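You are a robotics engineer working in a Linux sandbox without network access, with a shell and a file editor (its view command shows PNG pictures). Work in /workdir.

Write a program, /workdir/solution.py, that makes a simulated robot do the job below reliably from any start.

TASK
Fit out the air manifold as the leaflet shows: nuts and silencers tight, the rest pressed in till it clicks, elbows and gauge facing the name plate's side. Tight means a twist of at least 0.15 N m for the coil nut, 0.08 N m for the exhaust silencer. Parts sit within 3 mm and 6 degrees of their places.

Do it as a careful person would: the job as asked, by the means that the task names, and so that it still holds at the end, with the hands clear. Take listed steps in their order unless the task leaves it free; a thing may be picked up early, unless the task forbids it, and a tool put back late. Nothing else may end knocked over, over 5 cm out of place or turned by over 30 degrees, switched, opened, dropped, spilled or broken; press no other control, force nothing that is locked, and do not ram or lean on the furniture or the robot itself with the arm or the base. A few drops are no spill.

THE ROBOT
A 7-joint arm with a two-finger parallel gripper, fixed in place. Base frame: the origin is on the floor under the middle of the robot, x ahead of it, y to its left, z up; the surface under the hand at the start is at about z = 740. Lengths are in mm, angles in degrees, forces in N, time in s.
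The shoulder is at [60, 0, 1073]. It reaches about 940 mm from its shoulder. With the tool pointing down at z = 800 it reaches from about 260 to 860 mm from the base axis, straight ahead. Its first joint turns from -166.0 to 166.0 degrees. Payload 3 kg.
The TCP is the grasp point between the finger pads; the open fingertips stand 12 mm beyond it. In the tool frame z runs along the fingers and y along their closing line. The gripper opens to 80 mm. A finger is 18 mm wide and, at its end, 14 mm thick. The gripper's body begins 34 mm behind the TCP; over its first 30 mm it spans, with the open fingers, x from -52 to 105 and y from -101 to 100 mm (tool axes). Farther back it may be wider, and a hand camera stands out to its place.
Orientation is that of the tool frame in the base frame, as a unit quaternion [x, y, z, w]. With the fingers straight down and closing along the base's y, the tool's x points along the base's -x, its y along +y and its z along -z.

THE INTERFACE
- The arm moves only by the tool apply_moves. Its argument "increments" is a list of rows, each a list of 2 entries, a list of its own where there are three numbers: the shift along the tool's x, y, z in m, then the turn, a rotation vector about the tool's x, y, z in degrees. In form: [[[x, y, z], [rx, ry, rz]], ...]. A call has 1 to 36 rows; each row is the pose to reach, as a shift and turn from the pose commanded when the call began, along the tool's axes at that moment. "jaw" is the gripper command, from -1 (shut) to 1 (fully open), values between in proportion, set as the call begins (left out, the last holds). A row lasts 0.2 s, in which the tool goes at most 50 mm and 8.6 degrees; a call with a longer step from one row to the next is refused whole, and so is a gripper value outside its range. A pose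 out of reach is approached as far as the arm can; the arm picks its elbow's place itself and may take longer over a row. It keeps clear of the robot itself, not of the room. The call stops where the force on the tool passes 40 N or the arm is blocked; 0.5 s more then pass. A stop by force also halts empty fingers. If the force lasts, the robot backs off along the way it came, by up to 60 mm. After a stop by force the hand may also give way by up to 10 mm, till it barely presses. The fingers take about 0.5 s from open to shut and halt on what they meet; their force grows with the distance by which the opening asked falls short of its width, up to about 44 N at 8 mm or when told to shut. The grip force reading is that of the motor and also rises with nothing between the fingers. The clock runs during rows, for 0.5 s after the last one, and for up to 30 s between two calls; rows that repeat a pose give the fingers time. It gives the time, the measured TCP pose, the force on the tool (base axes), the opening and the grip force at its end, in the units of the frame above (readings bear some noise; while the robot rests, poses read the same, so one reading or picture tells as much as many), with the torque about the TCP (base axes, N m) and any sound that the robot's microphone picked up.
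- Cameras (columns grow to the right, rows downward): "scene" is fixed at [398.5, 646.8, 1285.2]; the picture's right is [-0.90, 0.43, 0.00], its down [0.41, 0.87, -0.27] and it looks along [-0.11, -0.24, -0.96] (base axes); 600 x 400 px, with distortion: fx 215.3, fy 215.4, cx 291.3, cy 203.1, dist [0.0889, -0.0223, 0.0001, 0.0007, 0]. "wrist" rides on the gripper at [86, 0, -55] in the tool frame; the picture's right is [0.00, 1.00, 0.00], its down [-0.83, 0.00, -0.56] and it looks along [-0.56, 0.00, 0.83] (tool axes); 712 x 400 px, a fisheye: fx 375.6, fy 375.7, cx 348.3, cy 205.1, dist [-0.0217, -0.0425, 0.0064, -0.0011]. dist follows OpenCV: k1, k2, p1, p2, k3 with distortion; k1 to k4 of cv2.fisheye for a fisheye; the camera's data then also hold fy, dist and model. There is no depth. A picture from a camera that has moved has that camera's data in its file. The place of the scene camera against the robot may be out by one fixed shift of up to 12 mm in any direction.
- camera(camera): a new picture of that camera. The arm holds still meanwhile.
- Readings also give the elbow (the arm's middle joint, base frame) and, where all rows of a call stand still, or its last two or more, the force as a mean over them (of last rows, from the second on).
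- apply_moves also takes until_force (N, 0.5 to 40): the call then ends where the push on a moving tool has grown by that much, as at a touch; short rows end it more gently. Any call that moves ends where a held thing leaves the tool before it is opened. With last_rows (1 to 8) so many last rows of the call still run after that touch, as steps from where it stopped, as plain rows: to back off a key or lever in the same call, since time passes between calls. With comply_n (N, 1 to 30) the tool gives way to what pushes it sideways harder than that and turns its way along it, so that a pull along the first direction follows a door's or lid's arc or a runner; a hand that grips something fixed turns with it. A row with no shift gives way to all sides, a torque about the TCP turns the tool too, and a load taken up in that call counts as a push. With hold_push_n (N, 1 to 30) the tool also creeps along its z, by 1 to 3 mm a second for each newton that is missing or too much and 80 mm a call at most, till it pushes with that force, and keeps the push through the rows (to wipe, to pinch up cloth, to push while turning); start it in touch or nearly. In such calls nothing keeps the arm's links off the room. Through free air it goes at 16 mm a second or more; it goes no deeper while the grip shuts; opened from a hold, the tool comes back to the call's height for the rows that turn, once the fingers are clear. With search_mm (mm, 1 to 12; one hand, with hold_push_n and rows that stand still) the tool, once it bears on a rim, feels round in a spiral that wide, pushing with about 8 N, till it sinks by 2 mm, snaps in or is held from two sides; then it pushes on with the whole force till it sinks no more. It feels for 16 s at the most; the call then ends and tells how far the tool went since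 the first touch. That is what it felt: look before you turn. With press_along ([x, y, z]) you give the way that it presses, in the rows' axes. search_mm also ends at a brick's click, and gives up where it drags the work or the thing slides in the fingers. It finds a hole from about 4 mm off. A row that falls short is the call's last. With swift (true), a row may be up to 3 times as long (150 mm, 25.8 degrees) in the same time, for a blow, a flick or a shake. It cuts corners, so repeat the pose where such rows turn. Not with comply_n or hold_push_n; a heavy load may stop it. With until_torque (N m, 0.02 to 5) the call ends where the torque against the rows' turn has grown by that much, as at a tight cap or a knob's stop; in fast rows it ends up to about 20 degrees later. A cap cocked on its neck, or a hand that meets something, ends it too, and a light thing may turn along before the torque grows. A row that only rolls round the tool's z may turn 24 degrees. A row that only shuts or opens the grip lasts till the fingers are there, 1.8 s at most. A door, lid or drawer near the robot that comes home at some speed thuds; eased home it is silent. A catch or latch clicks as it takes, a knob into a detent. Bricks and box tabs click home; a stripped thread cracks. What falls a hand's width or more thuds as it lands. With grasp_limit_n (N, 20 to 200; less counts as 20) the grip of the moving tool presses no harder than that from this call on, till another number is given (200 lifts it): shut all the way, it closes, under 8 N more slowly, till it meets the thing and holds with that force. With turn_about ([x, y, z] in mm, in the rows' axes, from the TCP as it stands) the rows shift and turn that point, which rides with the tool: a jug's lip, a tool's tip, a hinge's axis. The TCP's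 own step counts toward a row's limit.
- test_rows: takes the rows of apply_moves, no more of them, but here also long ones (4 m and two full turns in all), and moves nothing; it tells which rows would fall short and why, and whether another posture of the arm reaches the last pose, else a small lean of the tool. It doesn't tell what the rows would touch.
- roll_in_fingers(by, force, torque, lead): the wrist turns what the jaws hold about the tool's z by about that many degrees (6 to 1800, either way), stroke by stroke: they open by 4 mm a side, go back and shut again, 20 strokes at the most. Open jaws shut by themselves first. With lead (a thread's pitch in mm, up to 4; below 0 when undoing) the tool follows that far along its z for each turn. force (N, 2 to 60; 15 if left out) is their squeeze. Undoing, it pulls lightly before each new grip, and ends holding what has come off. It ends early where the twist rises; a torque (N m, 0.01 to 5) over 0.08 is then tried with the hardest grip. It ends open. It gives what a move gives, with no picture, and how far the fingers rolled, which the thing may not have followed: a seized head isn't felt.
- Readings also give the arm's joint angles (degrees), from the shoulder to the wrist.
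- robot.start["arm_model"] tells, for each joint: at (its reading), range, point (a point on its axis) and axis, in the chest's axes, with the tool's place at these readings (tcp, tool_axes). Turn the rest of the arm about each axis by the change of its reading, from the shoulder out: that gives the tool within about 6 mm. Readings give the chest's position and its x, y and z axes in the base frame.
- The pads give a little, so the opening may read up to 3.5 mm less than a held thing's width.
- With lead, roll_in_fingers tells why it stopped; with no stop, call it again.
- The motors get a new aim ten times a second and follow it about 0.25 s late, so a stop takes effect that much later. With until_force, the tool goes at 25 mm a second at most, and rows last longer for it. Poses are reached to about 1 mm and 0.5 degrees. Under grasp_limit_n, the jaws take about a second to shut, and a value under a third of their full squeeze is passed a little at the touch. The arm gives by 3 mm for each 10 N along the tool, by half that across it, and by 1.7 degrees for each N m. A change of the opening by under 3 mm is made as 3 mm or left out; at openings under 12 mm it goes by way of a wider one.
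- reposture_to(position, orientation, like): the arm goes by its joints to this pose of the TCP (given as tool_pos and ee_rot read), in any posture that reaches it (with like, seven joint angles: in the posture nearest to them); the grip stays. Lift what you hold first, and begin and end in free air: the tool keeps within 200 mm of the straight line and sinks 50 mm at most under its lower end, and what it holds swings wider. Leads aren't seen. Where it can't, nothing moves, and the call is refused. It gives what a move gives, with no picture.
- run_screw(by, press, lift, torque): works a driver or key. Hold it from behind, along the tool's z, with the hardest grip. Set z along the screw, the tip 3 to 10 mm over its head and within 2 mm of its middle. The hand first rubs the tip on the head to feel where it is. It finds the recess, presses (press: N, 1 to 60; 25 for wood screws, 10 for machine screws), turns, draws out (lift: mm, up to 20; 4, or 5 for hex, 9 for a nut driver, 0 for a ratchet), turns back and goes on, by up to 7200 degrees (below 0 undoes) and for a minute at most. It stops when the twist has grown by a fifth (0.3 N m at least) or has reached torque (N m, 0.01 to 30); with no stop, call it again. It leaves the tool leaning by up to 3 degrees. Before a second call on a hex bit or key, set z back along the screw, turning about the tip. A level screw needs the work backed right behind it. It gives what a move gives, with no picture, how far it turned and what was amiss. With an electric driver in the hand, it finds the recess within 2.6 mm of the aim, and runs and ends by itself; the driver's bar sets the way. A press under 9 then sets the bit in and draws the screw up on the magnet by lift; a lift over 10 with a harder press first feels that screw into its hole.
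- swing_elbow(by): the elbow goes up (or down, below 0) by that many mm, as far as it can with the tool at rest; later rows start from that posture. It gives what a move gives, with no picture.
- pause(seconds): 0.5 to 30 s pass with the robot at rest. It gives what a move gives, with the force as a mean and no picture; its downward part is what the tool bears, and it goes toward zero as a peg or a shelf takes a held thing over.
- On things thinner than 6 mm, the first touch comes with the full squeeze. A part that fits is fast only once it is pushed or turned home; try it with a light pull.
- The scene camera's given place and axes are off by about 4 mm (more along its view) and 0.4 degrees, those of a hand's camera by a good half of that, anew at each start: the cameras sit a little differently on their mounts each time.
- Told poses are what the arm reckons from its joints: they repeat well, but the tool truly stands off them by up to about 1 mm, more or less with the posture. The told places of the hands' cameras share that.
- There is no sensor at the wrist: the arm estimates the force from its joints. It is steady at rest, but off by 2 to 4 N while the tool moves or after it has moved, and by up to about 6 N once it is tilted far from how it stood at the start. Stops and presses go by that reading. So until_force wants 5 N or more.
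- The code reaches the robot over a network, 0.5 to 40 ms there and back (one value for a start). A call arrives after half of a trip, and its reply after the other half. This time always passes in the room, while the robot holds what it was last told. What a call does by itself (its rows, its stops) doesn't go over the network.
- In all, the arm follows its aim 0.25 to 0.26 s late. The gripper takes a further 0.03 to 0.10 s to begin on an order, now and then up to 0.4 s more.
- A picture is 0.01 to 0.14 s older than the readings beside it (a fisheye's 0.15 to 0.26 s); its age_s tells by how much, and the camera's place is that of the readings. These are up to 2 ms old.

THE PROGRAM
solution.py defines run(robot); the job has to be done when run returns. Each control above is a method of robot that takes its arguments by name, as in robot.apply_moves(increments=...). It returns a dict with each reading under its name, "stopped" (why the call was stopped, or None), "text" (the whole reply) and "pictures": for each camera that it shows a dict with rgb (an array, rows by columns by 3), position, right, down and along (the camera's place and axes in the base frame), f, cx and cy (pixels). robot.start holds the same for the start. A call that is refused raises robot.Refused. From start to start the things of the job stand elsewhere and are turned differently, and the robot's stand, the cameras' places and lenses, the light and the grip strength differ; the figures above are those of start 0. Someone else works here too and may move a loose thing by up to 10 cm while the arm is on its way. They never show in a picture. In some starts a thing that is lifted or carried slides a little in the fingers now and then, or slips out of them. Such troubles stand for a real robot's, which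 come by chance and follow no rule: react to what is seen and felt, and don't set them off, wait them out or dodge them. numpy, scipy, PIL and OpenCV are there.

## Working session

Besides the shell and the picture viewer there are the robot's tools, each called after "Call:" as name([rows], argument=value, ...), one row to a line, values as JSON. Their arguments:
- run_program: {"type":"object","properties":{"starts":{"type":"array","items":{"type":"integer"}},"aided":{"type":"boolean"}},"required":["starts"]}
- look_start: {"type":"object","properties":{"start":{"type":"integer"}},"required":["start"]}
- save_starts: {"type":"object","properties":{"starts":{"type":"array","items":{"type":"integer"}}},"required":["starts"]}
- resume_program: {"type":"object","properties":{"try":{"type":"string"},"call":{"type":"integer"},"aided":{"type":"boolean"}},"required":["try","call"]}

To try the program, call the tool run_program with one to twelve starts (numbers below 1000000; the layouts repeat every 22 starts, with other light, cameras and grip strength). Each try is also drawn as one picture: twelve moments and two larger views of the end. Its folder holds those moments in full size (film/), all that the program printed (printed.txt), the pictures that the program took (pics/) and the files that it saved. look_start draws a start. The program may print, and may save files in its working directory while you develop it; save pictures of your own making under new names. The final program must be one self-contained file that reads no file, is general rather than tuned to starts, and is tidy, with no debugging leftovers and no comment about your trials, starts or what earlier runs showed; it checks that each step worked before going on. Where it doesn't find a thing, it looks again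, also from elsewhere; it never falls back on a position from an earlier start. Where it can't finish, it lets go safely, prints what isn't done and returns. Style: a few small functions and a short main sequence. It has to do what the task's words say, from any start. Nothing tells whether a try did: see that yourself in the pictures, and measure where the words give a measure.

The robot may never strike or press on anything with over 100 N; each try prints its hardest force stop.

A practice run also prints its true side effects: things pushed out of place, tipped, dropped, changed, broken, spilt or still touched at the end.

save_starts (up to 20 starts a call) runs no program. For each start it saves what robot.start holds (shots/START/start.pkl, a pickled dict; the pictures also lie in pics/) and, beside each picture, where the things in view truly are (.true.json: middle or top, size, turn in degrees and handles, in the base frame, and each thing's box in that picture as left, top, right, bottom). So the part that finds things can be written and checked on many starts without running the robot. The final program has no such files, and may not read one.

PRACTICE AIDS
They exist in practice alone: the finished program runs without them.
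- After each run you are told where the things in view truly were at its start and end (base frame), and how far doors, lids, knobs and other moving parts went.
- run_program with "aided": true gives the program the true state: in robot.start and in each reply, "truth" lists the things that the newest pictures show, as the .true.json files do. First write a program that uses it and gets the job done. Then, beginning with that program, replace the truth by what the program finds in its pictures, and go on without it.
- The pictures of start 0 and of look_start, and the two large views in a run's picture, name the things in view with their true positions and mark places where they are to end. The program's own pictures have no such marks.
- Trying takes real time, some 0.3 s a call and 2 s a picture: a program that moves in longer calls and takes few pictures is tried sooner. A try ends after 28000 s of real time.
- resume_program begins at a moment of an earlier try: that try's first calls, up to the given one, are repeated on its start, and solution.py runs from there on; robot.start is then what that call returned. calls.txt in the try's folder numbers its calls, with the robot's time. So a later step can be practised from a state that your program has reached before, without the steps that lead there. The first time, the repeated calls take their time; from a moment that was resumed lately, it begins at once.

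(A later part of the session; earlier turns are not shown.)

```bash
cd /workdir/dev && cat src/f_room.py src/g_plan.py
```

```text
# ---------------------------------------------------------------- keeping clear

def spaced(a, b, step):
    return np.linspace(a, b, int(np.abs(np.subtract(b, a)).max() / step) + 2)


def shell(step, *levels):
    """Points (x, y, z, radius) over a piece of the hand; each level is a rectangle (z, x0, x1, y0, y1)."""
    return np.array([(x, y, z, 0) for a, b in zip(levels, levels[1:]) for z, x0, x1, y0, y1 in spaced(a, b, step)
                     for x in spaced(x0, x1, step) for y in spaced(y0, y1, step)
                     if z == levels[0][0] or x in (x0, x1) or y in (y0, y1)])


FINGER_POINTS = shell(5, (12, -9, 9, 0, 14.5), (-6, -9, 9, 0, 16.5), (-21, -10, 10, 5, 26), (-34, -10, 10, 10, 26))
HAND_POINTS = np.vstack([shell(8, (-34, -17, 17, -102, 102), (-55, -25, 25, -102, 102), (-110, -25, 25, -102, 102)),
                         shell(8, (-47, -52, -25, -17, 17), (-85, -52, -25, -17, 17)),
                         shell(8, (-52, 75, 110, -16, 16), (-85, 25, 110, -16, 16)),
                         [(0, 0, z, 47) for z in range(-150, -291, -35)], [(0, -60, -150, 35)]])
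ARM_POINTS = np.array([(0, 0, 0, 55), (0, -80, 0, 55)] + [(0, -80, z, 45) for z in (-60, -120, -180)]
                      + [(0, 0, z, 60) for z in (-240, -300, -384)], float)
FACES = np.array([turn(Z, a)[:3, 0] for a in range(0, 360, 30)] + [Z, LEAFLET_SLOPE[:3, 2]])
SURROUNDINGS = [box("room", (-1500, 1500), (360, 1500), (-100, 1500), step=999),
                box("room", (-1500, -610), (-350, 360), (-100, 60), step=999),
                box("room", (610, 1500), (-350, 360), (-100, 60), step=999)]


class Room:
    """Things as upright prisms, so that whatever is clear of them can go straight up."""

    def __init__(self, things):
        planes, self.costs = [], {}
        for thing in things:
            level = thing.pose[:3, np.argmin(abs(thing.pose[2, :3]).round(1))]
            faces = FACES @ turn(Z, heading(level))[:3, :3].T
            planes += [np.c_[faces, -(carry(thing.pose, solid.corners) @ faces.T).max(0)]
                       for solid in thing.solids if np.ptp(solid.corners, axis=0).min() > 1]
        self.planes = np.array(planes)

    def distances(self, points):
        """For each prism that may be near, how far each of these points (x, y, z, radius) is from it."""
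        low, high = (points[:, :3] - points[:, 3:]).min(0), (points[:, :3] + points[:, 3:]).max(0)
        normals, offsets = self.planes[..., :3], self.planes[..., 3]
        near = self.planes[(np.minimum(normals * low, normals * high).sum(2) + offsets).max(1) < 130]
        return (near[..., :3] @ points[:, :3].T + near[..., 3:]).max(1) - points[:, 3]

    def gaps(self, joints, opening, load=None):
        """How far the arm in a posture stays from the table and from each thing near it."""
        wrist, tool = links(joints)
        finger = FINGER_POINTS + (0, opening / 2, 0, 0)
        local = [HAND_POINTS, finger, finger * (1, -1, 1, 1)] + ([] if load is None else [np.pad(load, ((0, 0), (0, 1)))])
        points = np.vstack([np.c_[carry(T, p[:, :3]), p[:, 3]] for T, p in ((tool, np.vstack(local)), (wrist, ARM_POINTS))])
        height = points[:, 2] - points[:, 3] - TABLE_TOP
        return np.r_[height.min(), self.distances(points).min(1)]

    def cost(self, tool, opening):
        """How awkward and how cramped a tool pose is; infinite if it can't be had."""
        key = (tool.round(2) + 0.0).tobytes(), opening
        if key not in self.costs:
            q = posture(tool)
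            gaps = np.zeros(1) if q is None else self.gaps(q, opening)
            self.costs[key] = strain(q) + 6 * np.exp(-gaps / 3).sum() if gaps.min() > 1 else np.inf
        return self.costs[key]

    def is_open(self, joints, opening, load=None, margin=15):
        """Whether the arm may swing through a posture: well off all things, and above any part lying unseen."""
        gaps = self.gaps(joints, opening, load)
        return gaps.min() > margin and gaps[0] > 23 + margin

    def open_above(self, joints, level, opening, load=None):
        """The lowest open posture with the tool straight above where it is at these joint angles, from a level on."""
        tool = links(joints)[1]
        for rise in np.arange(max(level - tool[2, 3], 0), 400, 10):
            q = joints if rise < 5 else posture(raised(tool, rise), joints)
            if q is not None and self.is_open(q, opening, load, 15 if rise < 5 else 20):
                return q
        raise Trouble("there is no room above the hand")

    def way(self, joints, goal, opening, load):
        """Postures to swing through from above the arm's place to above another posture, as low as is safe."""
        for retract, level in product((False, True), (0, 850, 890, 940)):
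            ends = [self.open_above(q, level, opening, load) for q in (joints, goal)]
            homes = [np.r_[heading(links(q)[1][:3, 3] - SHOULDER), 0, 0, 128, 0, 52, q[6]] for q in ends]
            way = [ends[0], *(homes if retract else ()), ends[1]]
            if all(self.is_open(q, opening, load) for a, b in zip(way, way[1:]) for q in spaced(a, b, 2)):
                return way
        raise Trouble("there is no free way for the arm")


# ---------------------------------------------------------------- planning

# Where a part may be pinched: the middle of the pads, the closing line, the width there, and a cost.
PINCHES = {
    "silencer": [((0, 0, 23), Y, 15, 0)],
    "coil": [((0, 0, 22), X, 28, 0), ((0, 0, 26), Y, 30, 2)],
    "nut": [((0, 0, 11), Y, 22.6, 0)],
    "plug": [((0, 0, 18), X, 26, 0), ((0, 2.5, 15), Y, 31, 5), ((0, 0, 9), Z, 34, 5)],
    "elbow": [((0, -3, 17), X, 14, 0), ((0, -8, 16), Y, 30, 5)],
    "cap": [((0, 0, 12), Y, 14, 0), ((0, 0, 16), Y, 14, 2)],
    "gauge": [((0, 0, 36), Y, 20, 0), ((0, 0, 33), X, 40.5, 5)],
}
# How far above the table a fingertip may end and still hold a lying part.
BITES = {"silencer": 6.5, "coil": 20, "nut": 9, "plug": 21, "elbow": 5.5, "cap": 5.5, "gauge": 15}
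ROUND = ("silencer", "nut", "cap")
RACKS = {"silencer": ("rack", THREAD_HOLES), "plug": ("plug rack", PEG_HOLES), "elbow": ("rack", STEM_HOLES),
         "cap": ("rack", STEM_HOLES), "gauge": ("rack", STEM_HOLES)}
ROUTES = (("block",), ("rack", "block"), ("table", "block"), ("table", "rack", "block"))
ASIDE = ("aside",)
PLAY, RELEASE = 10, 5  # by how much the jaws are wider than a part as they come to it, and as they leave it
TWISTS = {"silencer": 0.12, "nut": 0.22}  # in N m, half as much again as is asked for
STROKE = 80


@dataclass
class Move:
    """One pick and place: the part goes from `source` to a `place` on a host; `grasp` is the tool in the part's frame."""
    cost: float
    part: Thing
    source: np.ndarray
    grasp: np.ndarray
    width: float
    host: Thing
    place: np.ndarray

    @property
    def goal(self):
        return self.host.pose @ self.place

    def placed(self):
        return replace(self.part, pose=self.goal, blur=0, doubts=0, host=self.host)


def alike(kind, T):
    """The poses of a part that can't be told from T."""
    return [T @ turn(Z, yaw) for yaw in range(0, 360, 10)] if kind in ROUND and abs(T[2, 2]) > 0.9 else [T]


def free_spots(room, table, near):
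    """A few open places on the table within easy reach."""
    spots = carry(table.pose, [(x, y, 0) for x in range(-500, 501, 20) for y in range(-270, 271, 20)])
    openness = np.minimum(room.distances(np.pad(spots, ((0, 0), (0, 1)))).min(0), 100)
    strays = np.maximum(abs(norm((spots - SHOULDER)[:, :2], axis=1) - 560) - 100, 0)
    chosen = []
    for k in np.argsort(0.08 * norm(spots - near, axis=1) + 0.4 * strays - openness):
        if len(chosen) < 4 and openness[k] > 42 and all(norm(spots[k] - other) > 70 for other in chosen):
            chosen.append(spots[k])
    return chosen


def lowest_tip(tool, y):
    return carry(tool, [(-9, y, 12), (9, y, 12)])[:, 2].min()


def square_grips(part, leans):
    """Tool poses that pinch a part as listed, each with its cost, the part's pose that it counts on, and the width."""
    floor = part.corners()[:, 2].min()
    for source, (centre, axis, width, cost) in product(alike(part.name, part.pose), PINCHES[part.name]):
        closing = source[:3, :3] @ axis
        for side, lean in product((90, -90), leans) if abs(closing[2]) < 0.2 else ():
            tool = hand_pose(carry(source, centre), heading(closing) + side, lean) @ shift(z=-3)
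            yield raised(tool, max(0, floor + 2 - lowest_tip(tool, 0))), cost + (lean / 60) ** 2, source, width


def skewed_grips(part):
    """Like square_grips, but from any side and even tipped; the part turns in the jaws, so they only serve to move it."""
    points = carry(part.pose, np.vstack([s.edges[:, 0] for s in part.solids]))
    middle, floor = points.mean(0), points[:, 2].min()
    for tip, lean, azimuth, bite in product((0, 6, -6, 12, -12, 20, -20), (0, -10, 10, -20, 20, -30, 30, -40, -50),
                                            range(0, 360, 10), (0.6, 1)):
        along, across, _ = ((points - middle) @ turn(Z, azimuth)[:3, :3]).T
        swath = across[abs(along) < 14]
        width, centre = np.ptp(swath) + abs(tip) / 4, carry(turn(Z, azimuth), (0, swath.min() + np.ptp(swath) / 2, 0))
        tool = hand_pose(middle + centre, azimuth, lean) @ turn(X, tip) @ shift(z=-3)
        upper = max(lowest_tip(tool, width / 2), lowest_tip(tool, -width / 2))
        if width + PLAY < 80:
            cost = width / 10 + abs(tip) / 3 + 2 * bite + (lean / 60) ** 2
            yield raised(tool, floor + bite * BITES[part.name] - upper), cost, part.pose, width


class Planner:
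    """Finds how to get one part to its seat: straight, by standing it up in a rack, or by laying it elsewhere first."""

    def __init__(self, part, seat, room, scenery, whim):
        self.kind, self.room, self.whim = part.name, room, whim
        rack, holes = RACKS.get(self.kind, ("rack", ()))
        holes = [T for T in (scenery[rack].pose @ shift(*at) for at in holes)
                 if room.distances(np.array([[*T[:3, 3] + 20 * Z, 0]])).min() > 12]
        spots = free_spots(room, scenery["table"], part.centre())
        rests = RESTS[self.kind][0] + (SIDES if self.kind == "coil" else [])
        self.hosts = {"block": scenery["block"], "rack": scenery[rack], "table": scenery["table"], "aside": scenery["table"]}
        self.goals = {
            "block": [(0, T) for T in alike(self.kind, seat)],
            "rack": [(0, T @ turn(Z, yaw)) for T in holes for yaw in range(0, 360, 15)],
            "table": [(drop / 2, raised(resting(self.kind, rest, yaw, spot).pose, drop))
                      for spot, rest, yaw, drop in product(spots, rests, range(0, 360, 30), (0, 12))],
            "aside": [(0, resting(self.kind, -part.pose[2, :3], yaw, spot).pose) for spot, yaw in product(spots, range(0, 360, 30))],
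        }

    def grasps(self, part, stage):
        """The ways to grip a part for a stage: cost, the part's pose, the grasp, the width, and the goals it may serve."""
        upright = stage == "block" and self.kind != "coil"
        steepness = 0.995 if upright else 0.85 if stage == "block" else 0.33
        grips = skewed_grips(part) if stage == "aside" else square_grips(part, (0,) if upright else range(-60, 31, 5))
        ups = np.reshape([goal[2, :3] for _, goal in self.goals[stage]], (-1, 3))
        for tool, cost, source, width in grips:
            grasp = inv(source) @ tool
            serves = ups @ grasp[:3, 2] < -steepness
            if serves.any() and np.isfinite(self.room.cost(tool, width + PLAY)):
                yield cost + self.room.cost(tool, width + PLAY), source, grasp, width, serves

    def placing(self, tool, width, stage):
        """The cost of setting the part down from a tool pose, and of turning it there if it is screwed."""
        if stage == "block" and self.kind in TWISTS:
            return max(self.room.cost(tool @ turn(Z, angle), width + PLAY) for angle in range(-20, STROKE + 21, 20))
        return self.room.cost(tool, width + RELEASE)

    def moves(self, part, stage):
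        """The best move to each goal of a stage, the cheapest first."""
        grasps, moves, host = {}, [], self.hosts[stage]
        for grasp in sorted(islice(self.grasps(part, stage), 400), key=first):
            grasps.setdefault((grasp[2].round(1) + 0.0).tobytes(), grasp)
        for k, (extra, goal) in enumerate(self.goals[stage]):
            options = (Move(cost + extra + self.placing(goal @ grasp, width, stage) + self.whim(),
                            part, source, grasp, width, host, inv(host.pose) @ goal)
                       for cost, source, grasp, width, serves in grasps.values() if serves[k])
            moves += sorted(islice((move for move in options if np.isfinite(move.cost)), 4), key=cost_of)[:1]
        return sorted(moves, key=cost_of)

    def first_move(self, part, route):
        """The move that begins a route, if all of the route can be done."""
        return next((move for move in self.moves(part, route[0])[:60]
                     if len(route) == 1 or self.first_move(part.at(move.goal), route[1:])), None)
```

```bash
cd /workdir/dev && cat src/i_job.py; cat debug.py; cat mk.sh res.sh
```

```text
# ---------------------------------------------------------------- choosing the next move

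# The leaflet's steps: each part and its seat on the block.
STEPS = ([("silencer", shift(*at)) for at in EXHAUSTS]
         + [("coil", shift(*at)) for at in STEMS]
         + [("nut", shift(*at, 32)) for at in STEMS]
         + [("plug", shift(x, y + 31, 14)) for x, y in STEMS]
         + [("elbow", shift(*at)) for at in PORTS[0:6:2]]
         + [("cap", shift(*at)) for at in PORTS[1:6:2]]
         + [("gauge", shift(*PORTS[6]))])


def is_urgent(bench, part):
    """Whether a part lies on the block, or so near it that the hand will hardly get at it when its turn comes."""
    block, last = bench.scenery["block"], max(k for k, (kind, _) in enumerate(STEPS) if kind == part.name)
    offset = abs(carry(inv(block.pose), part.centre())[:2])
    if (offset < (134, 42)).all() or (offset > (220, 170)).any():
        return offset[0] < 134 and offset[1] < 42
    room = Room([*bench.scenery.values()] + [Thing(kind, SHAPES[kind], block.pose @ seat) for kind, seat in STEPS[:last]])
    grips = ((posture(tool), width) for tool, _, _, width in islice(skewed_grips(part), 650))
    return last > len(bench.fitted) and not any(q is not None and room.gaps(q, w + PLAY)[1:].min() > 8 for q, w in grips)


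def best_move(bench, kind, seat, whim):
    """The first move of the shortest route for any part of a kind; but what is or will be in the way goes first."""
    parts = [part for part in bench.loose if part.name == kind]
    urgent = [part for part in bench.loose if whim < 5 and is_urgent(bench, part)]
    near = [other for other in bench.loose if any(0 < norm(other.centre() - part.centre()) < 130 for part in parts)]
    planners = {part: Planner(part, seat, bench.room(part), bench.scenery, lambda: whim * bench.chance.random())
                for part in parts + urgent + near}
    for candidates, route in [*product([[part for part in urgent if part in parts]], ROUTES), (urgent, ASIDE),
                              *product([parts], ROUTES), (parts, ASIDE), (near, ASIDE)]:
        moves = list(filter(None, (planners[part].first_move(part, route) for part in candidates)))
        if moves:
            return min(moves, key=lambda move: move.cost + min(move.part.blur, 600) / 30)
    return None


def next_move(bench, kind, seat, whim):
    """The best next move, planned on a close look at the part that it moves; `whim` lets chance into the choice."""
    for _ in range(8):
        if all(part.name != kind for part in bench.loose):
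            bench.search(20)
        parts = [part for part in bench.loose if part.name == kind]
        move = best_move(bench, kind, bench.scenery["block"].pose @ seat, whim)
        doubtful = move.part if move else max(parts, key=attrgetter("blur"), default=None)
        if not doubtful or doubtful.blur <= 260:
            break
        bench.take_stock(bench.look_down_at(doubtful.centre()), doubtful)
        doubtful.blur = min(doubtful.blur, 260)
    if not move:
        raise Trouble(f"no {kind} can be brought to its seat" if parts else f"no {kind} was found")
    return move


# ---------------------------------------------------------------- handling the parts

# How far above its seat a part meets the rim of its hole, and where it comes to bear before it is made fast.
ENTRY = {"silencer": (5, 4.3), "coil": (41, 0), "nut": (9, 7.5), "plug": (8, 6),
         "elbow": (14, 1.6), "cap": (14, 1.6), "gauge": (14, 1.6)}
PITCH = 1.2


def bearing(move):
    return ENTRY[move.part.name][1] if move.host.name == "block" else 0


def take(bench, move):
    """Checks from just above that the part still lies there, and grips it."""
    arm, part, planned = bench.arm, move.part, move.source @ move.grasp
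    before, opening = part.pose, min(move.width + 40, 80)
    bench.travel(links(bench.room().open_above(posture(planned), planned[2, 3] + 35, opening))[1], opening)
    bench.take_stock(bench.look(), part)
    if part not in bench.loose:
        raise Trouble(f"the {part.name} does not lie as it did")
    source = part.pose @ inv(before) @ move.source
    tool = pose((source @ move.grasp)[:3, 3], planned[:3, :3])
    if part.name not in ROUND or abs(source[2, 2]) < 0.9:
        tool = nudged(tool, twist_between(move.source, source) * (0, 0, 0, 0, 0, 1))
    if np.isinf(bench.room(part).cost(tool, move.width + PLAY)):
        raise Trouble(f"there is no room to grip the {part.name}")
    arm.move(raised(tool, arm.aim[2, 3] - tool[2, 3]), jaw=(move.width + PLAY) / 40 - 1)
    part.blur, part.host = np.inf, None
    if not arm.move(tool, step=5, until_force=7) and arm.tool[2, 3] > tool[2, 3] + 4:
        raise Trouble(f"the hand met something on its way to the {part.name}")
    arm.grip(0)
    if arm.gap < 5 or move.host.name != "table" and not -4 < arm.gap - move.width < 2:
        arm.grip(move.width + PLAY)
        raise Trouble(f"the {part.name} was not gripped as meant")
    bench.loose.remove(part)
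    arm.held = part.at(inv(nudged(tool, twist_between(tool, arm.tool) * (1, 1, 1, 0, 0, 0))) @ source)


# How a part may have shifted in the fingers: how far it slid, how freely it turned, and how unlikely that is.
SHIFTS = ((0, 0.3, 0), (0, 3, 0.08), (4, 3, 0.22), (-4, 3, 0.22), (8, 3, 0.32))


def sight(bench, move):
    """Sees from just above how the part sits in the fingers and where its hole lies."""
    view, host, held, fits = bench.look(), move.host, bench.arm.held, []
    end_on = unit(view.eye - view.tool[:3, 3])[2] > 0.9
    for slide, tilt, odds in SHIFTS[:1] if end_on else SHIFTS:
        T, agreement = fit([view], held.at(raised(view.tool @ held.pose, -slide)), bench.things(),
                           (1.5, 0.5, 1, 0.5, tilt, 0.5), (6, 4, 2, 2), view.tool[:3, :3])
        fits.append((agreement - odds, agreement, T))
    _, agreement, T = max(fits, key=first)
    if agreement < 0.2:
        raise Trouble(f"the {held.name} does not sit in the fingers as meant")
    held.pose = inv(view.tool) @ T
    seen, agreement = fit([view], host.joined(bench.riders(host)), bench.things(host) + [held.at(T)],
                          (1.5, 1.5, 0.7, 0.05, 0.05, 0.4), (6, 4, 2, 2))
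    if agreement < 0.2:
        host.blur = np.inf
        raise Trouble(f"the {host.name} is not where it was")
    bench.shift_fixture(host, seen)


def height(arm, move):
    """How far the held part is above its goal."""
    return (arm.tool @ arm.held.pose - move.goal)[2, 3]


def insert(bench, move):
    """Lowers the held part into its hole, feeling round for it if it bears on the rim."""
    arm, rim = bench.arm, ENTRY[move.part.name][0]
    bench.travel(raised(move.goal @ inv(arm.held.pose), rim + 10))
    sight(bench, move)
    tool = move.goal @ inv(arm.held.pose)
    if np.isinf(bench.room().cost(raised(tool, 2), arm.gap)):
        raise Trouble(f"there is no room to set the {move.part.name} in")
    arm.move(raised(tool, rim + 5), still=1)
    arm.heard = ""
    arm.move(raised(tool, -2 if move.host.name == "block" else 0), step=3, until_force=6)
    wiggle, search = {"wiggle": True}, {"search_mm": 5}  # a search may drag a light rack along, so there it comes last
    for way in (search, wiggle, None) if move.host.name == "block" else (wiggle, search, None):
        if height(arm, move) < bearing(move) + 3.5:
            return
        if way is None:
            raise Trouble(f"the {move.part.name} did not go into its hole")
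        arm.push(10, **way)
        if norm((arm.tool - tool)[:2, 3]) > 3:
            move.host.blur = np.inf


def press_home(arm, move):
    for force in (18, 26, 30, 30, 30):
        if height(arm, move) > 3.5:
            arm.push(13, wiggle=True)
        arm.push(force)
        if "snap" in arm.heard or "click" in arm.heard:
            return
    raise Trouble(f"the {move.part.name} did not click")


def screw_tight(arm, move):
    """Turns stroke by stroke till the twist is reached, with the hand following the part down its thread."""
    kind, seated = move.part.name, move.goal @ inv(arm.held.pose)
    seated = hand_pose(np.r_[move.goal[:2, 3], seated[2, 3]], heading(-seated[:3, 0]))
    arm.held = None
    for stroke in range(1, 60):
        reply = arm.note(arm.robot.roll_in_fingers(by=STROKE, force=45, lead=PITCH, torque=TWISTS[kind]))
        if "rose to the torque" in reply["text"]:
            return
        if arm.gap < move.width:
            break
        arm.move(raised(seated, max(bearing(move) - stroke * STROKE / 360 * PITCH, 0)))
    raise Trouble(f"the {kind} did not take its thread")


def let_go(arm, width):
    """Opens the jaws a little and lifts the hand straight off."""
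    arm.held = None
    if arm.gap < width + 3:
        arm.grip(width + RELEASE)
    arm.move(raised(arm.aim, 45), step=10)


def seat_part(bench, move):
    """Puts the held part on the block, makes it fast, and checks in a picture that it sits there."""
    arm, kind = bench.arm, move.part.name
    if norm((move.source - move.goal)[:2, 3]) > 4 or height(arm, move) > bearing(move) + 4:
        insert(bench, move)
    if kind in TWISTS:
        screw_tight(arm, move)
    elif kind != "coil":
        press_home(arm, move)
    let_go(arm, move.width)
    view, part = bench.look(), move.placed()
    T, agreement = fit([view], part, bench.things(), (0.5, 0.5, 3, 1, 1, 5), (6, 4, 2, 2))
    *_, high, _, _, turned = twist_between(move.goal, T)
    if presence(view, part.at(T), bench.things())[0] + agreement < 0.45 or high > 3 or kind not in ROUND and abs(turned) > 5:
        raise Trouble(f"the {kind} is not in its seat")
    bench.fitted.append(part)


def stand_in_rack(bench, move):
    insert(bench, move)
    bench.loose.append(move.placed())
    let_go(bench.arm, move.width)


def lay_down(bench, tool):
    """Sets the held part on the table from a tool pose."""
    arm = bench.arm
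    bench.travel(raised(tool, 15))
    arm.move(tool, step=3, until_force=6)
    bench.loose.append(arm.held.at(arm.tool @ arm.held.pose))
    let_go(arm, arm.gap)


def free_the_hand(bench):
    """Lays a part that is still held down where there is room."""
    arm = bench.arm
    if arm.held and arm.gap >= 4:
        room, part = bench.room(), arm.held.at(arm.tool @ arm.held.pose)
        tools = [resting(part.name, -part.pose[2, :3], yaw, spot + drop * Z).pose @ inv(arm.held.pose) for drop in (1, 8, 16, 30)
                 for spot in free_spots(room, bench.scenery["table"], part.centre()) for yaw in range(0, 360, 30)]
        lay_down(bench, min(tools, key=lambda T: room.cost(T, arm.gap + RELEASE) + T[2, 3] / 2 + bench.chance.random()))
    arm.held = None


def recover(bench, move):
    """Makes up for what went wrong in the last move, if anything: frees the hand and finds what has gone astray.

    Gives the move anew if its part has stayed in the seat, where it only needs to be made fast."""
    free_the_hand(bench)
    place, part = bench.arm.tool[:3, 3], None
    for name in SLABS:
        if bench.scenery[name].blur:
            bench.locate(name)
    if move and move.part.name in bench.missing():
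        bench.suspect(place)
        if move.host.name != "table" and norm((place - (move.goal @ move.grasp)[:3, 3])[:2]) < 12:
            part = move.placed().at(raised(move.goal, bearing(move) / 2))
            bench.loose.append(part)
            bench.take_stock(bench.look_down_at(part.centre()), part)
    bench.search(6)
    return part in bench.loose and move.host.name == "block" and replace(move, part=part, source=part.pose)


# ---------------------------------------------------------------- the job

def get_bearings(bench):
    for offset in (0, 13):
        try:
            return bench.survey(offset)
        except Trouble as trouble:
            print(f"Looking again: {trouble}.")
    raise Trouble("the bench could not be made out")


def fit_part(bench, kind, seat):
    """Brings a part of a kind to a seat, move by move, looking and planning anew after each move and each mishap."""
    move, whim = None, 0
    while whim < 12:
        try:
            move = recover(bench, move) or next_move(bench, kind, seat, whim)
            take(bench, move)
            if move.host.name == "block":
                return seat_part(bench, move)
            if move.host.name == "table":
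                lay_down(bench, move.goal @ inv(bench.arm.held.pose))
            else:
                stand_in_rack(bench, move)
            whim += 0.3
        except (Trouble, bench.arm.robot.Refused) as trouble:
            print(f"Trying again: {trouble}.")
            whim += 0.3 if isinstance(trouble, Slip) else 1
    raise Trouble(f"the {kind} could not be fitted")


def withdraw(bench):
    try:
        free_the_hand(bench)
    except (Trouble, bench.arm.robot.Refused) as trouble:
        print(f"Letting go here: {trouble}.")
        let_go(bench.arm, bench.arm.gap)
    bench.arm.move(raised(bench.arm.aim, 80))


def run(robot):
    bench = Bench(Arm(robot))
    try:
        get_bearings(bench)
        for kind, seat in STEPS:
            fit_part(bench, kind, seat)
        print("The manifold is fitted out.")
    except (Trouble, robot.Refused) as trouble:
        print(f"Stopped: {trouble}. Not fitted: {', '.join(kind for kind, _ in STEPS[len(bench.fitted):])}.")
    withdraw(bench)


# ======== development logging ========
import pickle as _pk, time as _time
np.set_printoptions(precision=1,suppress=True,linewidth=220)
_S={'n':0,'t':0,'bench':None,'calls':0}
_note=Arm.note
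def _log_note(self,reply,aim=None):
    _S['t']=reply.get('t',0); _S['calls']+=1
    extra=[l for l in reply.get('text','').split('\n') if l.split(':')[0] not in ('t','tool_pos','ee_rot','force','ft_torque','finger_gap','finger_force','joint angles','elbow','chest position','chest axes','mean force')]
    if _S['calls']>1: _LOG.write('%d t%.1f %s %s F%s gap %.1f q7 %.0f %s\n'%(_S['calls']-1,_S['t'],_sys._getframe(1).f_code.co_name+'<'+_sys._getframe(2).f_code.co_name+'<'+_sys._getframe(3).f_code.co_name,reply['tool_pos'],reply['force'],reply['finger_gap'],reply['joint angles'][6],' | '.join(extra)[:300])); _LOG.flush()
    return _note(self,reply,aim)
import sys as _sys
_LOG=open('log.txt','w')
Arm.note=_log_note
_print=print
def print(*a,**k):
    _print(*a,**k); _LOG.write('## '+' '.join(map(str,a))+'\n'); _LOG.flush()
def log(*a): _LOG.write('## '+' '.join(map(str,a))+'\n'); _LOG.flush()
def _dump(b):
    d=lambda ts:[(t.name,t.pose,t.blur) for t in ts]
    return dict(scenery=d(b.scenery.values()),fitted=d(b.fitted),loose=d(b.loose),held=d([b.arm.held] if b.arm.held else []),fix=b.fix,tint=b.tint,gap=b.arm.gap,tool=b.arm.tool,joints=b.arm.joints,spots=b.spots,doubt=b.doubt)
def _picture(self):
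    self.note(self.robot.pause(seconds=0.5), self.aim)
    o=self.robot.camera(camera='wrist'); _S['calls']+=1; n=_S['calls']-1
    who=_sys._getframe(2).f_code.co_name
    _pk.dump(dict(who=who,truth=o.get('truth'),state=_dump(_S['bench']),cam={k:v for k,v in o['pictures']['wrist'].items() if k!='rgb'}),open('v%04d.pkl'%n,'wb'))
    log('picture',n,who)
    return o['pictures']['wrist']
Arm.picture=_picture
_init=Bench.__init__
def _binit(self,arm): _init(self,arm); _S['bench']=self
Bench.__init__=_binit
_survey=Bench.survey
def _bsurvey(self,*a):
    _survey(self,*a); print('survey',_S['t'],'cpu',round(_time.process_time()),'fix',twist_between(np.eye(4),self.fix),'parts',len(self.loose),{k:sum(p.name==k for p in self.loose) for k in COUNTS if sum(p.name==k for p in self.loose)!=COUNTS[k]})
    _pk.dump(_dump(self),open('survey.pkl','wb'))
Bench.survey=_bsurvey
_take=take
def take(bench,move):
    T=move.source@move.grasp; G=move.goal@move.grasp; lean=lambda T:round(np.degrees(np.arcsin(-T[2,0])))
    log('MOVE',move.part.name,move.part.centre(),'->',move.host.name,move.goal[:3,3],'w',move.width,'lean',lean(T),lean(G),'cost %.1f'%move.cost,'cpu',round(_time.process_time()))
    return _take(bench,move)
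_fit=fit
def fit(views,thing,others,*a,**k):
    r=_fit(views,thing,others,*a,**k); who=_sys._getframe(1).f_code.co_name
    if who in('sight','seat_part','calibrate','<genexpr>'):
        tw=twist_between(thing.pose,r[0]); R=views[0].tool[:3,:3]; log('  fit',who,thing.name,'tool axes',R.T@tw[:3],R.T@tw[3:],'agree %.2f'%r[1])
    return r


_presence=presence
def presence(view,thing,others):
    r=_presence(view,thing,others); who=_sys._getframe(1).f_code.co_name
    if who not in('take_stock',): log('  presence',who,thing.name,np.round(r,2).tolist())
    return r
_make_out=make_out
def make_out(view,place,others,known=None):
    before=known and known.pose; r=_make_out(view,place,others,known)
    if known and _sys._getframe(2).f_code.co_name!='survey' and (r is not known or _sys._getframe(2).f_code.co_name=='take'):
        log('  make_out',known.name,place,'->',('same',twist_between(before,r.pose)) if r is known else r and (r.name,r.centre(),r.pose[2,:3]))
    elif r and not known and _S['bench'].spots is not None and _sys._getframe(3).f_code.co_name!='survey': log('  found',r.name,r.centre(),r.pose[2,:3])
    return r
_run=run
def run(robot):
    try: _run(robot)
    finally:
        _pk.dump(_dump(_S['bench']),open('final.pkl','wb')); print('end t',_S['t'],'cpu',round(_time.process_time()),'calls',_S['calls'])
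# sh mk.sh [extra.py ...]: development build; "sh mk.sh final" builds the clean one
if [ "$1" = final ]; then cat src/*.py > ../solution.py; else cat src/*.py debug.py "$@" > ../solution.py; fi
# sh res.sh RUN PICTURE : a build that carries on from that picture (resume at call PICTURE-1)
cat > /tmp/x_go.py <<F


def run(robot):
    bench=restore(robot,'$1',$2)
    try:
        for kind, seat in STEPS[len(bench.fitted):${3:-99}]:
            fit_part(bench, kind, seat)
        print("The manifold is fitted out.")
    except (Trouble, robot.Refused) as trouble:
        print(f"Stopped: {trouble}.")
    finally:
        _pk.dump(_dump(bench),open('final.pkl','wb')); print('end t',_S['t'],'cpu',round(_time.process_time()),'calls',_S['calls'])
    withdraw(bench)
F
sh mk.sh x_restore.py /tmp/x_go.py
```

```bash
cd /workdir/dev && cat src/h_bench.py src/d_parts.py; ls runs | tail -5; ls /workdir/runs | tail -30
```

```text
# ---------------------------------------------------------------- knowing the bench

COUNTS = Counter(silencer=2, coil=3, nut=3, plug=3, elbow=3, cap=3, gauge=1)
SLABS = {"block": ((268, 84), 34), "rack": ((220, 130), 20), "plug rack": ((190, 50), 16)}
USUAL_TINT = (0.22, 0.055)


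def sweep(arm, offset):
    """Pictures of the whole table from high up, along two arcs."""
    pictures = []
    arm.move(raised(arm.aim, max(980 - arm.aim[2, 3], 0)))
    for radius, lean, azimuths in ((400, -20, range(110, -51, -32)), (560, 0, range(-45, 112, 26))):
        for azimuth in np.add(azimuths, offset):
            tool = hand_pose(carry(pose(SHOULDER) @ turn(Z, azimuth), (radius, 0, 30)), azimuth, lean)
            arm.swing(posture(tool @ pose(-MOUNT[:3, 3])))
            pictures.append(arm.picture())
    return pictures


def table_tint(views):
    """The table's tint in this light: the most common one near the usual, at the range where the table lies."""
    ring = np.array([carry(turn(Z, azimuth), (x, 0, TABLE_TOP)) for azimuth in range(-50, 111) for x in range(380, 640, 8)])
    seen = [sample(view.rgb, view.project(ring)[None])[0][view.shows(view.project(ring))] for view in views]
    return table_shade(np.vstack(seen), USUAL_TINT, (0.12, 0.1, 0.08, 0.06, 0.05, 0.04, 0.04, 0.04))[:2]


def find_table(views):
    """The table, with its y pointing away from the robot, and the room that the leaflet takes on it."""
    table, sheet = (Thing(name, SCENERY[name], np.eye(4)) for name in ("table", "leaflet"))
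    table.pose = find_slab(views, table, (1200, 700), TABLE_TOP, [])
    table.pose = table.pose @ turn(Z, 180 * (table.pose[:2, 1] @ table.pose[:2, 3] < 0))
    table.pose, _ = fit(views, table, [], (20, 20, 0.01, 0.01, 0.01, 2), (12, 8, 5, 3))
    sheet.pose, agreement = fit(views, sheet.at(find_leaflet(views, table)), [], (10, 10, 0.01, 0.01, 0.01, 3), (8, 5, 3))
    if agreement < 0.1:
        raise Trouble("the leaflet was not found")
    return {"table": table, "leaflet": replace(sheet, solids=SCENERY["leaflet's room"])}


def find_fixture(views, name, scenery):
    """The rough pose of the block or a rack, by its colour."""
    slab, (size, height) = Thing(name, SCENERY[name], np.eye(4)), SLABS[name]
    others = [thing for thing in scenery.values() if thing.name not in (name, "table")]
    return find_slab(views, slab, size, TABLE_TOP + height, others, scenery["table"])


def fit_fixture(views, slab, rough, others, fix=None):
    """The exact pose of the block or a rack; it keeps its way round unless its holes tell otherwise."""
    same = 180 * (rough[:, 0] @ slab.pose[:, 0] < 0)
    kept, turned = (fit(views, slab.at(rough @ turn(Z, yaw)), others, (5, 5, 0.01, 0.01, 0.01, 3), (16, 10, 5, 3, 2), fix=fix)
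                    for yaw in (same, same + 180))
    T, agreement = turned if turned[1] > kept[1] + 0.04 else kept
    if agreement < 0.3:
        raise Trouble(f"the {slab.name} was not found")
    return T


class Bench:
    """What is known of the things on the table, and the ways to look at them and to move among them."""

    def __init__(self, arm):
        self.arm, self.fix, self.tint = arm, np.eye(4), None
        self.scenery, self.fitted, self.loose = {}, [], []
        self.spots = self.doubt = None  # places on the table, and how badly each needs a look
        self.chance = np.random.default_rng(0)

    def things(self, but=None):
        """All that is known, leaving out one thing and what stands in its holes."""
        return [thing for thing in [*self.scenery.values(), *self.fitted, *self.loose] if not but or but not in (thing, thing.host)]

    def room(self, but=None):
        return Room(self.things(but) + [Thing("room", SURROUNDINGS, self.scenery["table"].pose)])

    def travel(self, goal, opening=None):
        """Lifts the hand clear, sets the jaws, swings it over and lowers it to a pose."""
        arm, room, joints = self.arm, self.room(), posture(goal)
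        if joints is None:
            raise Trouble("a place is out of reach")
        for _ in range(6):
            way = room.way(arm.joints, joints, opening or arm.gap, arm.held and arm.held.corners())
            if way[0] is arm.joints:
                break
            self.go_straight(raised(arm.aim, links(way[0])[1][2, 3] - arm.aim[2, 3]), step=20)
        if opening and abs(opening - arm.gap) > 3:
            arm.grip(opening)
        for joints in way[1:]:
            arm.swing(joints)
        self.go_straight(goal, step=10, until_force=10)

    def go_straight(self, goal, **options):
        if norm(twist_between(self.arm.aim, goal)) > 1 and not self.arm.move(goal, **options):
            raise Trouble("the hand met something")

    def look(self):
        return View(self.arm.picture(), self.arm.gap, self.fix, self.tint)

    def look_down_at(self, place, distance=200, azimuth=None):
        """A picture of a place from above, if wished with the camera looking towards an azimuth."""
        room, options = self.room(), []
        for az, lean, far in product(range(0, 360, 20), (-34, -20, -5, 10), (0, 50, 100)):
            tool = hand_pose(place, az, lean) @ pose(-MOUNT[:3, 3] - (distance + far) * MOUNT[:3, 2])
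            wish = 0 if azimuth is None else (wrapped(az - azimuth) / 30) ** 2
            q = posture(tool)
            if q is not None:
                options.append((strain(q) + wish + ((lean + 30) / 25) ** 2 + far / 25, tool, q))
        for _, tool, q in sorted(options, key=first):
            if room.is_open(q, 80, margin=22):
                self.travel(tool, 80)
                return self.look()
        raise Trouble("a place can't be looked at")

    def survey(self, offset):
        """Finds the scenery and the parts."""
        pictures = sweep(self.arm, offset)
        self.tint = table_tint([View(picture, self.arm.gap, self.fix, USUAL_TINT) for picture in pictures])
        views = [View(picture, self.arm.gap, self.fix, self.tint) for picture in pictures]
        self.scenery = find_table(views)
        for name in SLABS:
            self.scenery[name] = Thing(name, SCENERY[name], find_fixture(views, name, self.scenery))
        views = self.calibrate(views)
        views = [self.locate("rack"), self.locate("plug rack")] + views
        spots = carry(self.scenery["table"].pose, [(x, y, 10) for x in range(-560, 561, 35) for y in range(-315, 316, 35)])
        free = self.room().distances(np.pad(spots + 40 * Z, ((0, 0), (0, 1)))).min(0) > 0
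        self.spots = spots[free & (norm(spots - SHOULDER, axis=1) < 1020)]
        self.doubt = np.ones(len(self.spots))
        for view in views:
            self.take_stock(view)
        self.search(12)

    def calibrate(self, views):
        """Looks at the block from all sides, and fits both its pose and the camera's seat; gives all views so far."""
        block = self.scenery["block"]
        close = [self.look_down_at(carry(block.pose, (x, 0, 0)), 170, heading(block.pose[:, 0]) + yaw)
                 for x, yaw in ((-60, 0), (0, 90), (60, 180), (0, 270))]
        block.pose = fit_fixture(close, block, find_fixture(close, "block", self.scenery), self.things(block), self.fix)
        block.pose, _ = fit(close + views, block, self.things(block), (3, 3, 0.3, 0.02, 0.02, 1), (12, 6, 3, 2, 2), fix=self.fix)
        self.fix = inv(close[0].told) @ close[0].camera
        return close + views

    def locate(self, name):
        """Fits the pose of a rack or the block in a picture from above, which it gives."""
        slab = self.scenery[name]
        view = self.look_down_at(slab.pose[:3, 3], 230)
        rough = find_fixture([view], name, self.scenery)
        self.shift_fixture(slab, fit_fixture([view], slab.joined(self.riders(slab)), rough, self.things(slab)))
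        slab.blur = 0
        return view

    def riders(self, slab):
        return [part for part in self.fitted + self.loose if part.host is slab]

    def shift_fixture(self, slab, T):
        for part in self.riders(slab):
            part.pose = T @ inv(slab.pose) @ part.pose
        slab.pose = T

    def suspect(self, place):
        """Notes that a part may lie unseen about a place."""
        self.doubt += 3 * np.exp(-(norm((self.spots - place)[:, :2], axis=1) / 130) ** 2)

    def take_stock(self, view, target=None):
        """Brings the loose parts up to date with a picture: drops those that are gone, adds new and clearer ones."""
        for part in list(self.loose):
            gain, share = presence(view, part, self.things(part))
            blur = blur_of(view, part, share)
            if part is target or share > 0.6 and (blur < 0.8 * part.blur or blur < 450 and gain < 0.4):
                self.loose.remove(part)
                floor = part.centre()
                floor[2] = max(floor[2] - trace(floor, self.scenery.values(), -Z)[0], TABLE_TOP)
                self.loose += filter(None, [make_out(view, floor, self.things(), part)])
                if part not in self.loose:
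                    self.suspect(floor)
        self.loose += find_parts(view, self.things())
        ranges = norm(self.spots - view.eye, axis=1)
        seen = view.shows(view.project(self.spots))
        seen &= view.trace(self.things(), (self.spots - view.eye) / ranges[:, None])[0] > ranges - 45
        self.doubt[seen] = np.minimum(self.doubt, (ranges / 550) ** 2)[seen]

    def missing(self):
        return COUNTS - Counter(part.name for part in self.fitted + self.loose)

    def search(self, looks):
        """Looks where a look is most needed, till all the parts are known."""
        for _ in range(looks):
            if not self.missing():
                return
            nearness = np.exp(-(norm(self.spots[:, None] - self.spots, axis=2) / 70) ** 2)
            k = np.argmax(nearness @ self.doubt ** 2)
            self.doubt = self.doubt * (1 - 0.8 * nearness[k]) + 0.02
            self.take_stock(self.look_down_at(self.spots[k], 230, self.chance.uniform(0, 360)))


# ---------------------------------------------------------------- finding the parts

def resting(kind, down, yaw, place):
    """A part that rests with a side down and its middle over a place."""
    axis = np.cross(down, -Z)
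    part = Thing(kind, SHAPES[kind], turn(Z, yaw) @ turn(unit(axis) if axis.any() else X, angle_between(np.array(down), -Z)))
    return part.at(pose(place - np.r_[part.centre()[:2], part.corners()[:, 2].min()]) @ part.pose)


def blobs(view, others):
    """Patches of the parts' colours that nothing known explains: the area, and the place on the floor beneath."""
    pixels = view.pixels(2)
    rays, alike = view.rays(pixels), view.likeness(pixels)
    depth, colour = view.trace([thing for thing in others if thing.name in SCENERY], rays)
    bare = np.isinf(view.trace([thing for thing in others if thing.name in SHAPES], rays)[0])
    depth, rim = np.minimum(depth, 2000), np.ones((5, 5))
    usable = cv2.erode(np.uint8(view.shows(pixels) & bare & (colour < len(COLOURS)) & (depth < 520)), rim) > 0
    expected = np.max([alike[k] * cv2.dilate(np.uint8(colour == k), rim) for k in range(len(COLOURS))], 0)
    for name in ("black", "white", "grey", "brass", "bronze", "red"):
        _, labels = cv2.connectedComponents(np.uint8(usable & (alike[NAMES.index(name)] - expected > 0.3)))
        areas = np.bincount(labels.ravel(), (depth.ravel() * 2 / view.focal[0]) ** 2)
        for k in np.flatnonzero(areas[1:] > 90) + 1:
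            blob = labels == k
            floor, ray = view.eye[2] + np.median(depth[blob] * rays[blob, 2]), rays[blob].mean(0)
            if ray[2] < -0.35:
                yield areas[k], np.r_[(view.eye + ray * (floor + 12 - view.eye[2]) / ray[2])[:2], floor]


def guesses(patch, place):
    """The likeliest parts and ways of resting near a place, by their colours alone, each with a weight."""
    found = []
    for kind, (usual, rare) in RESTS.items():
        for weight, rest in [(1.0, rest) for rest in usual] + [(0.9, rest) for rest in rare]:
            scores = np.array([patch.match(resting(kind, rest, yaw, place), 16)[0] for yaw in range(0, 360, 30)])
            peaks = np.flatnonzero((scores >= np.roll(scores, 1)) & (scores >= np.roll(scores, -1)))
            found += [(scores[k] * weight, weight, kind, rest, 30 * k) for k in peaks[np.argsort(-scores[peaks])][:4]]
    for _, weight, kind, rest, yaw in sorted(found, key=first, reverse=True)[:14]:
        yield weight, max((patch.match(resting(kind, rest, yaw + by, place), 16) for by in range(-18, 19, 6)), key=first)[1]


def wrong_face(view, gauge):
    """Whether a gauge turns its other face to the camera: the dial bears print, the back may be as light but is blank."""
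    towards, steps = unit(carry(inv(gauge.pose), view.eye) - 33 * Z)[1], np.arange(-11, 12.0)
    face = np.stack(np.broadcast_arrays(steps, 10 * np.sign(towards), 33 + steps[:, None]), -1)
    grey = sample(view.rgb, view.project(carry(gauge.pose, face))).mean(-1)
    printed = np.median(abs(grey - cv2.GaussianBlur(grey, (0, 0), 2.5))) > 2.2
    return abs(towards) > 0.4 and printed == (towards > 0)


def blur_of(view, part, share):
    return max(norm(part.centre() - view.eye), 200) / max(share, 0.01) ** 2


def make_out(view, place, others, known=None):
    """The part near a place that colours and edges bear out best, if any; a part known to be there counts for more."""
    patch, verdicts = Patch(view, place + 12 * Z, 50, others), []
    favoured = [(1 + 50 / max(known.blur, 200) + known.doubts ** 2 / 8, known)] if known and np.isfinite(known.blur) else []
    for weight, part in [*favoured, *guesses(patch, place)]:
        spread = (1, 1, 2, 2, 2, 6) if part.host else (2, 2, 0.01, 0.01, 0.01, 6)
        T, agreement = fit([view], part, others, spread, (6, 4, 2, 2))
        gain, share, area = patch.presence(part.at(T))
        edges = len(outline(view, part.at(T), others)[0]) * (agreement - 0.3)
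        if part.name == "gauge" and wrong_face(view, part.at(T)):
            weight /= 2
        borne_out = share > 0.5 and (gain + agreement > 0.45 if part is known else gain > 0.35)
        verdicts.append((weight * (gain * area + 8 * edges), part, T, share, borne_out))
    _, part, T, share, borne_out = max(verdicts, key=first)
    if not borne_out:
        return None
    part.doubts = known.doubts + (part is not known) * (known.blur < 260) if known else 0
    part.pose, part.blur = T, min(part.blur if part is known else np.inf, blur_of(view, part, share))
    return part


def find_parts(view, others):
    """The parts that a picture shows beside the things already known."""
    parts = []
    for _, place in sorted(blobs(view, others), key=first, reverse=True):
        if np.isinf(view.trace(parts, unit(place + 12 * Z - view.eye))[0]):
            parts += filter(None, [make_out(view, place, others + parts)])
    return parts


015_start46
015_start47
015_start48
015_start49
015_start50
015_start51
015_start52
015_start53
015_start54
015_start56
016_start68
017_start66
017_start68
017_start72
017_start80
018_start72
019_start72
020_start72
021_start72
022_start88
022_start89
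022_start90
022_start91
023_start92
023_start93
023_start94
023_start95
023_start96
023_start97
024_start97ls: cannot access 'runs': No such file or directory
```

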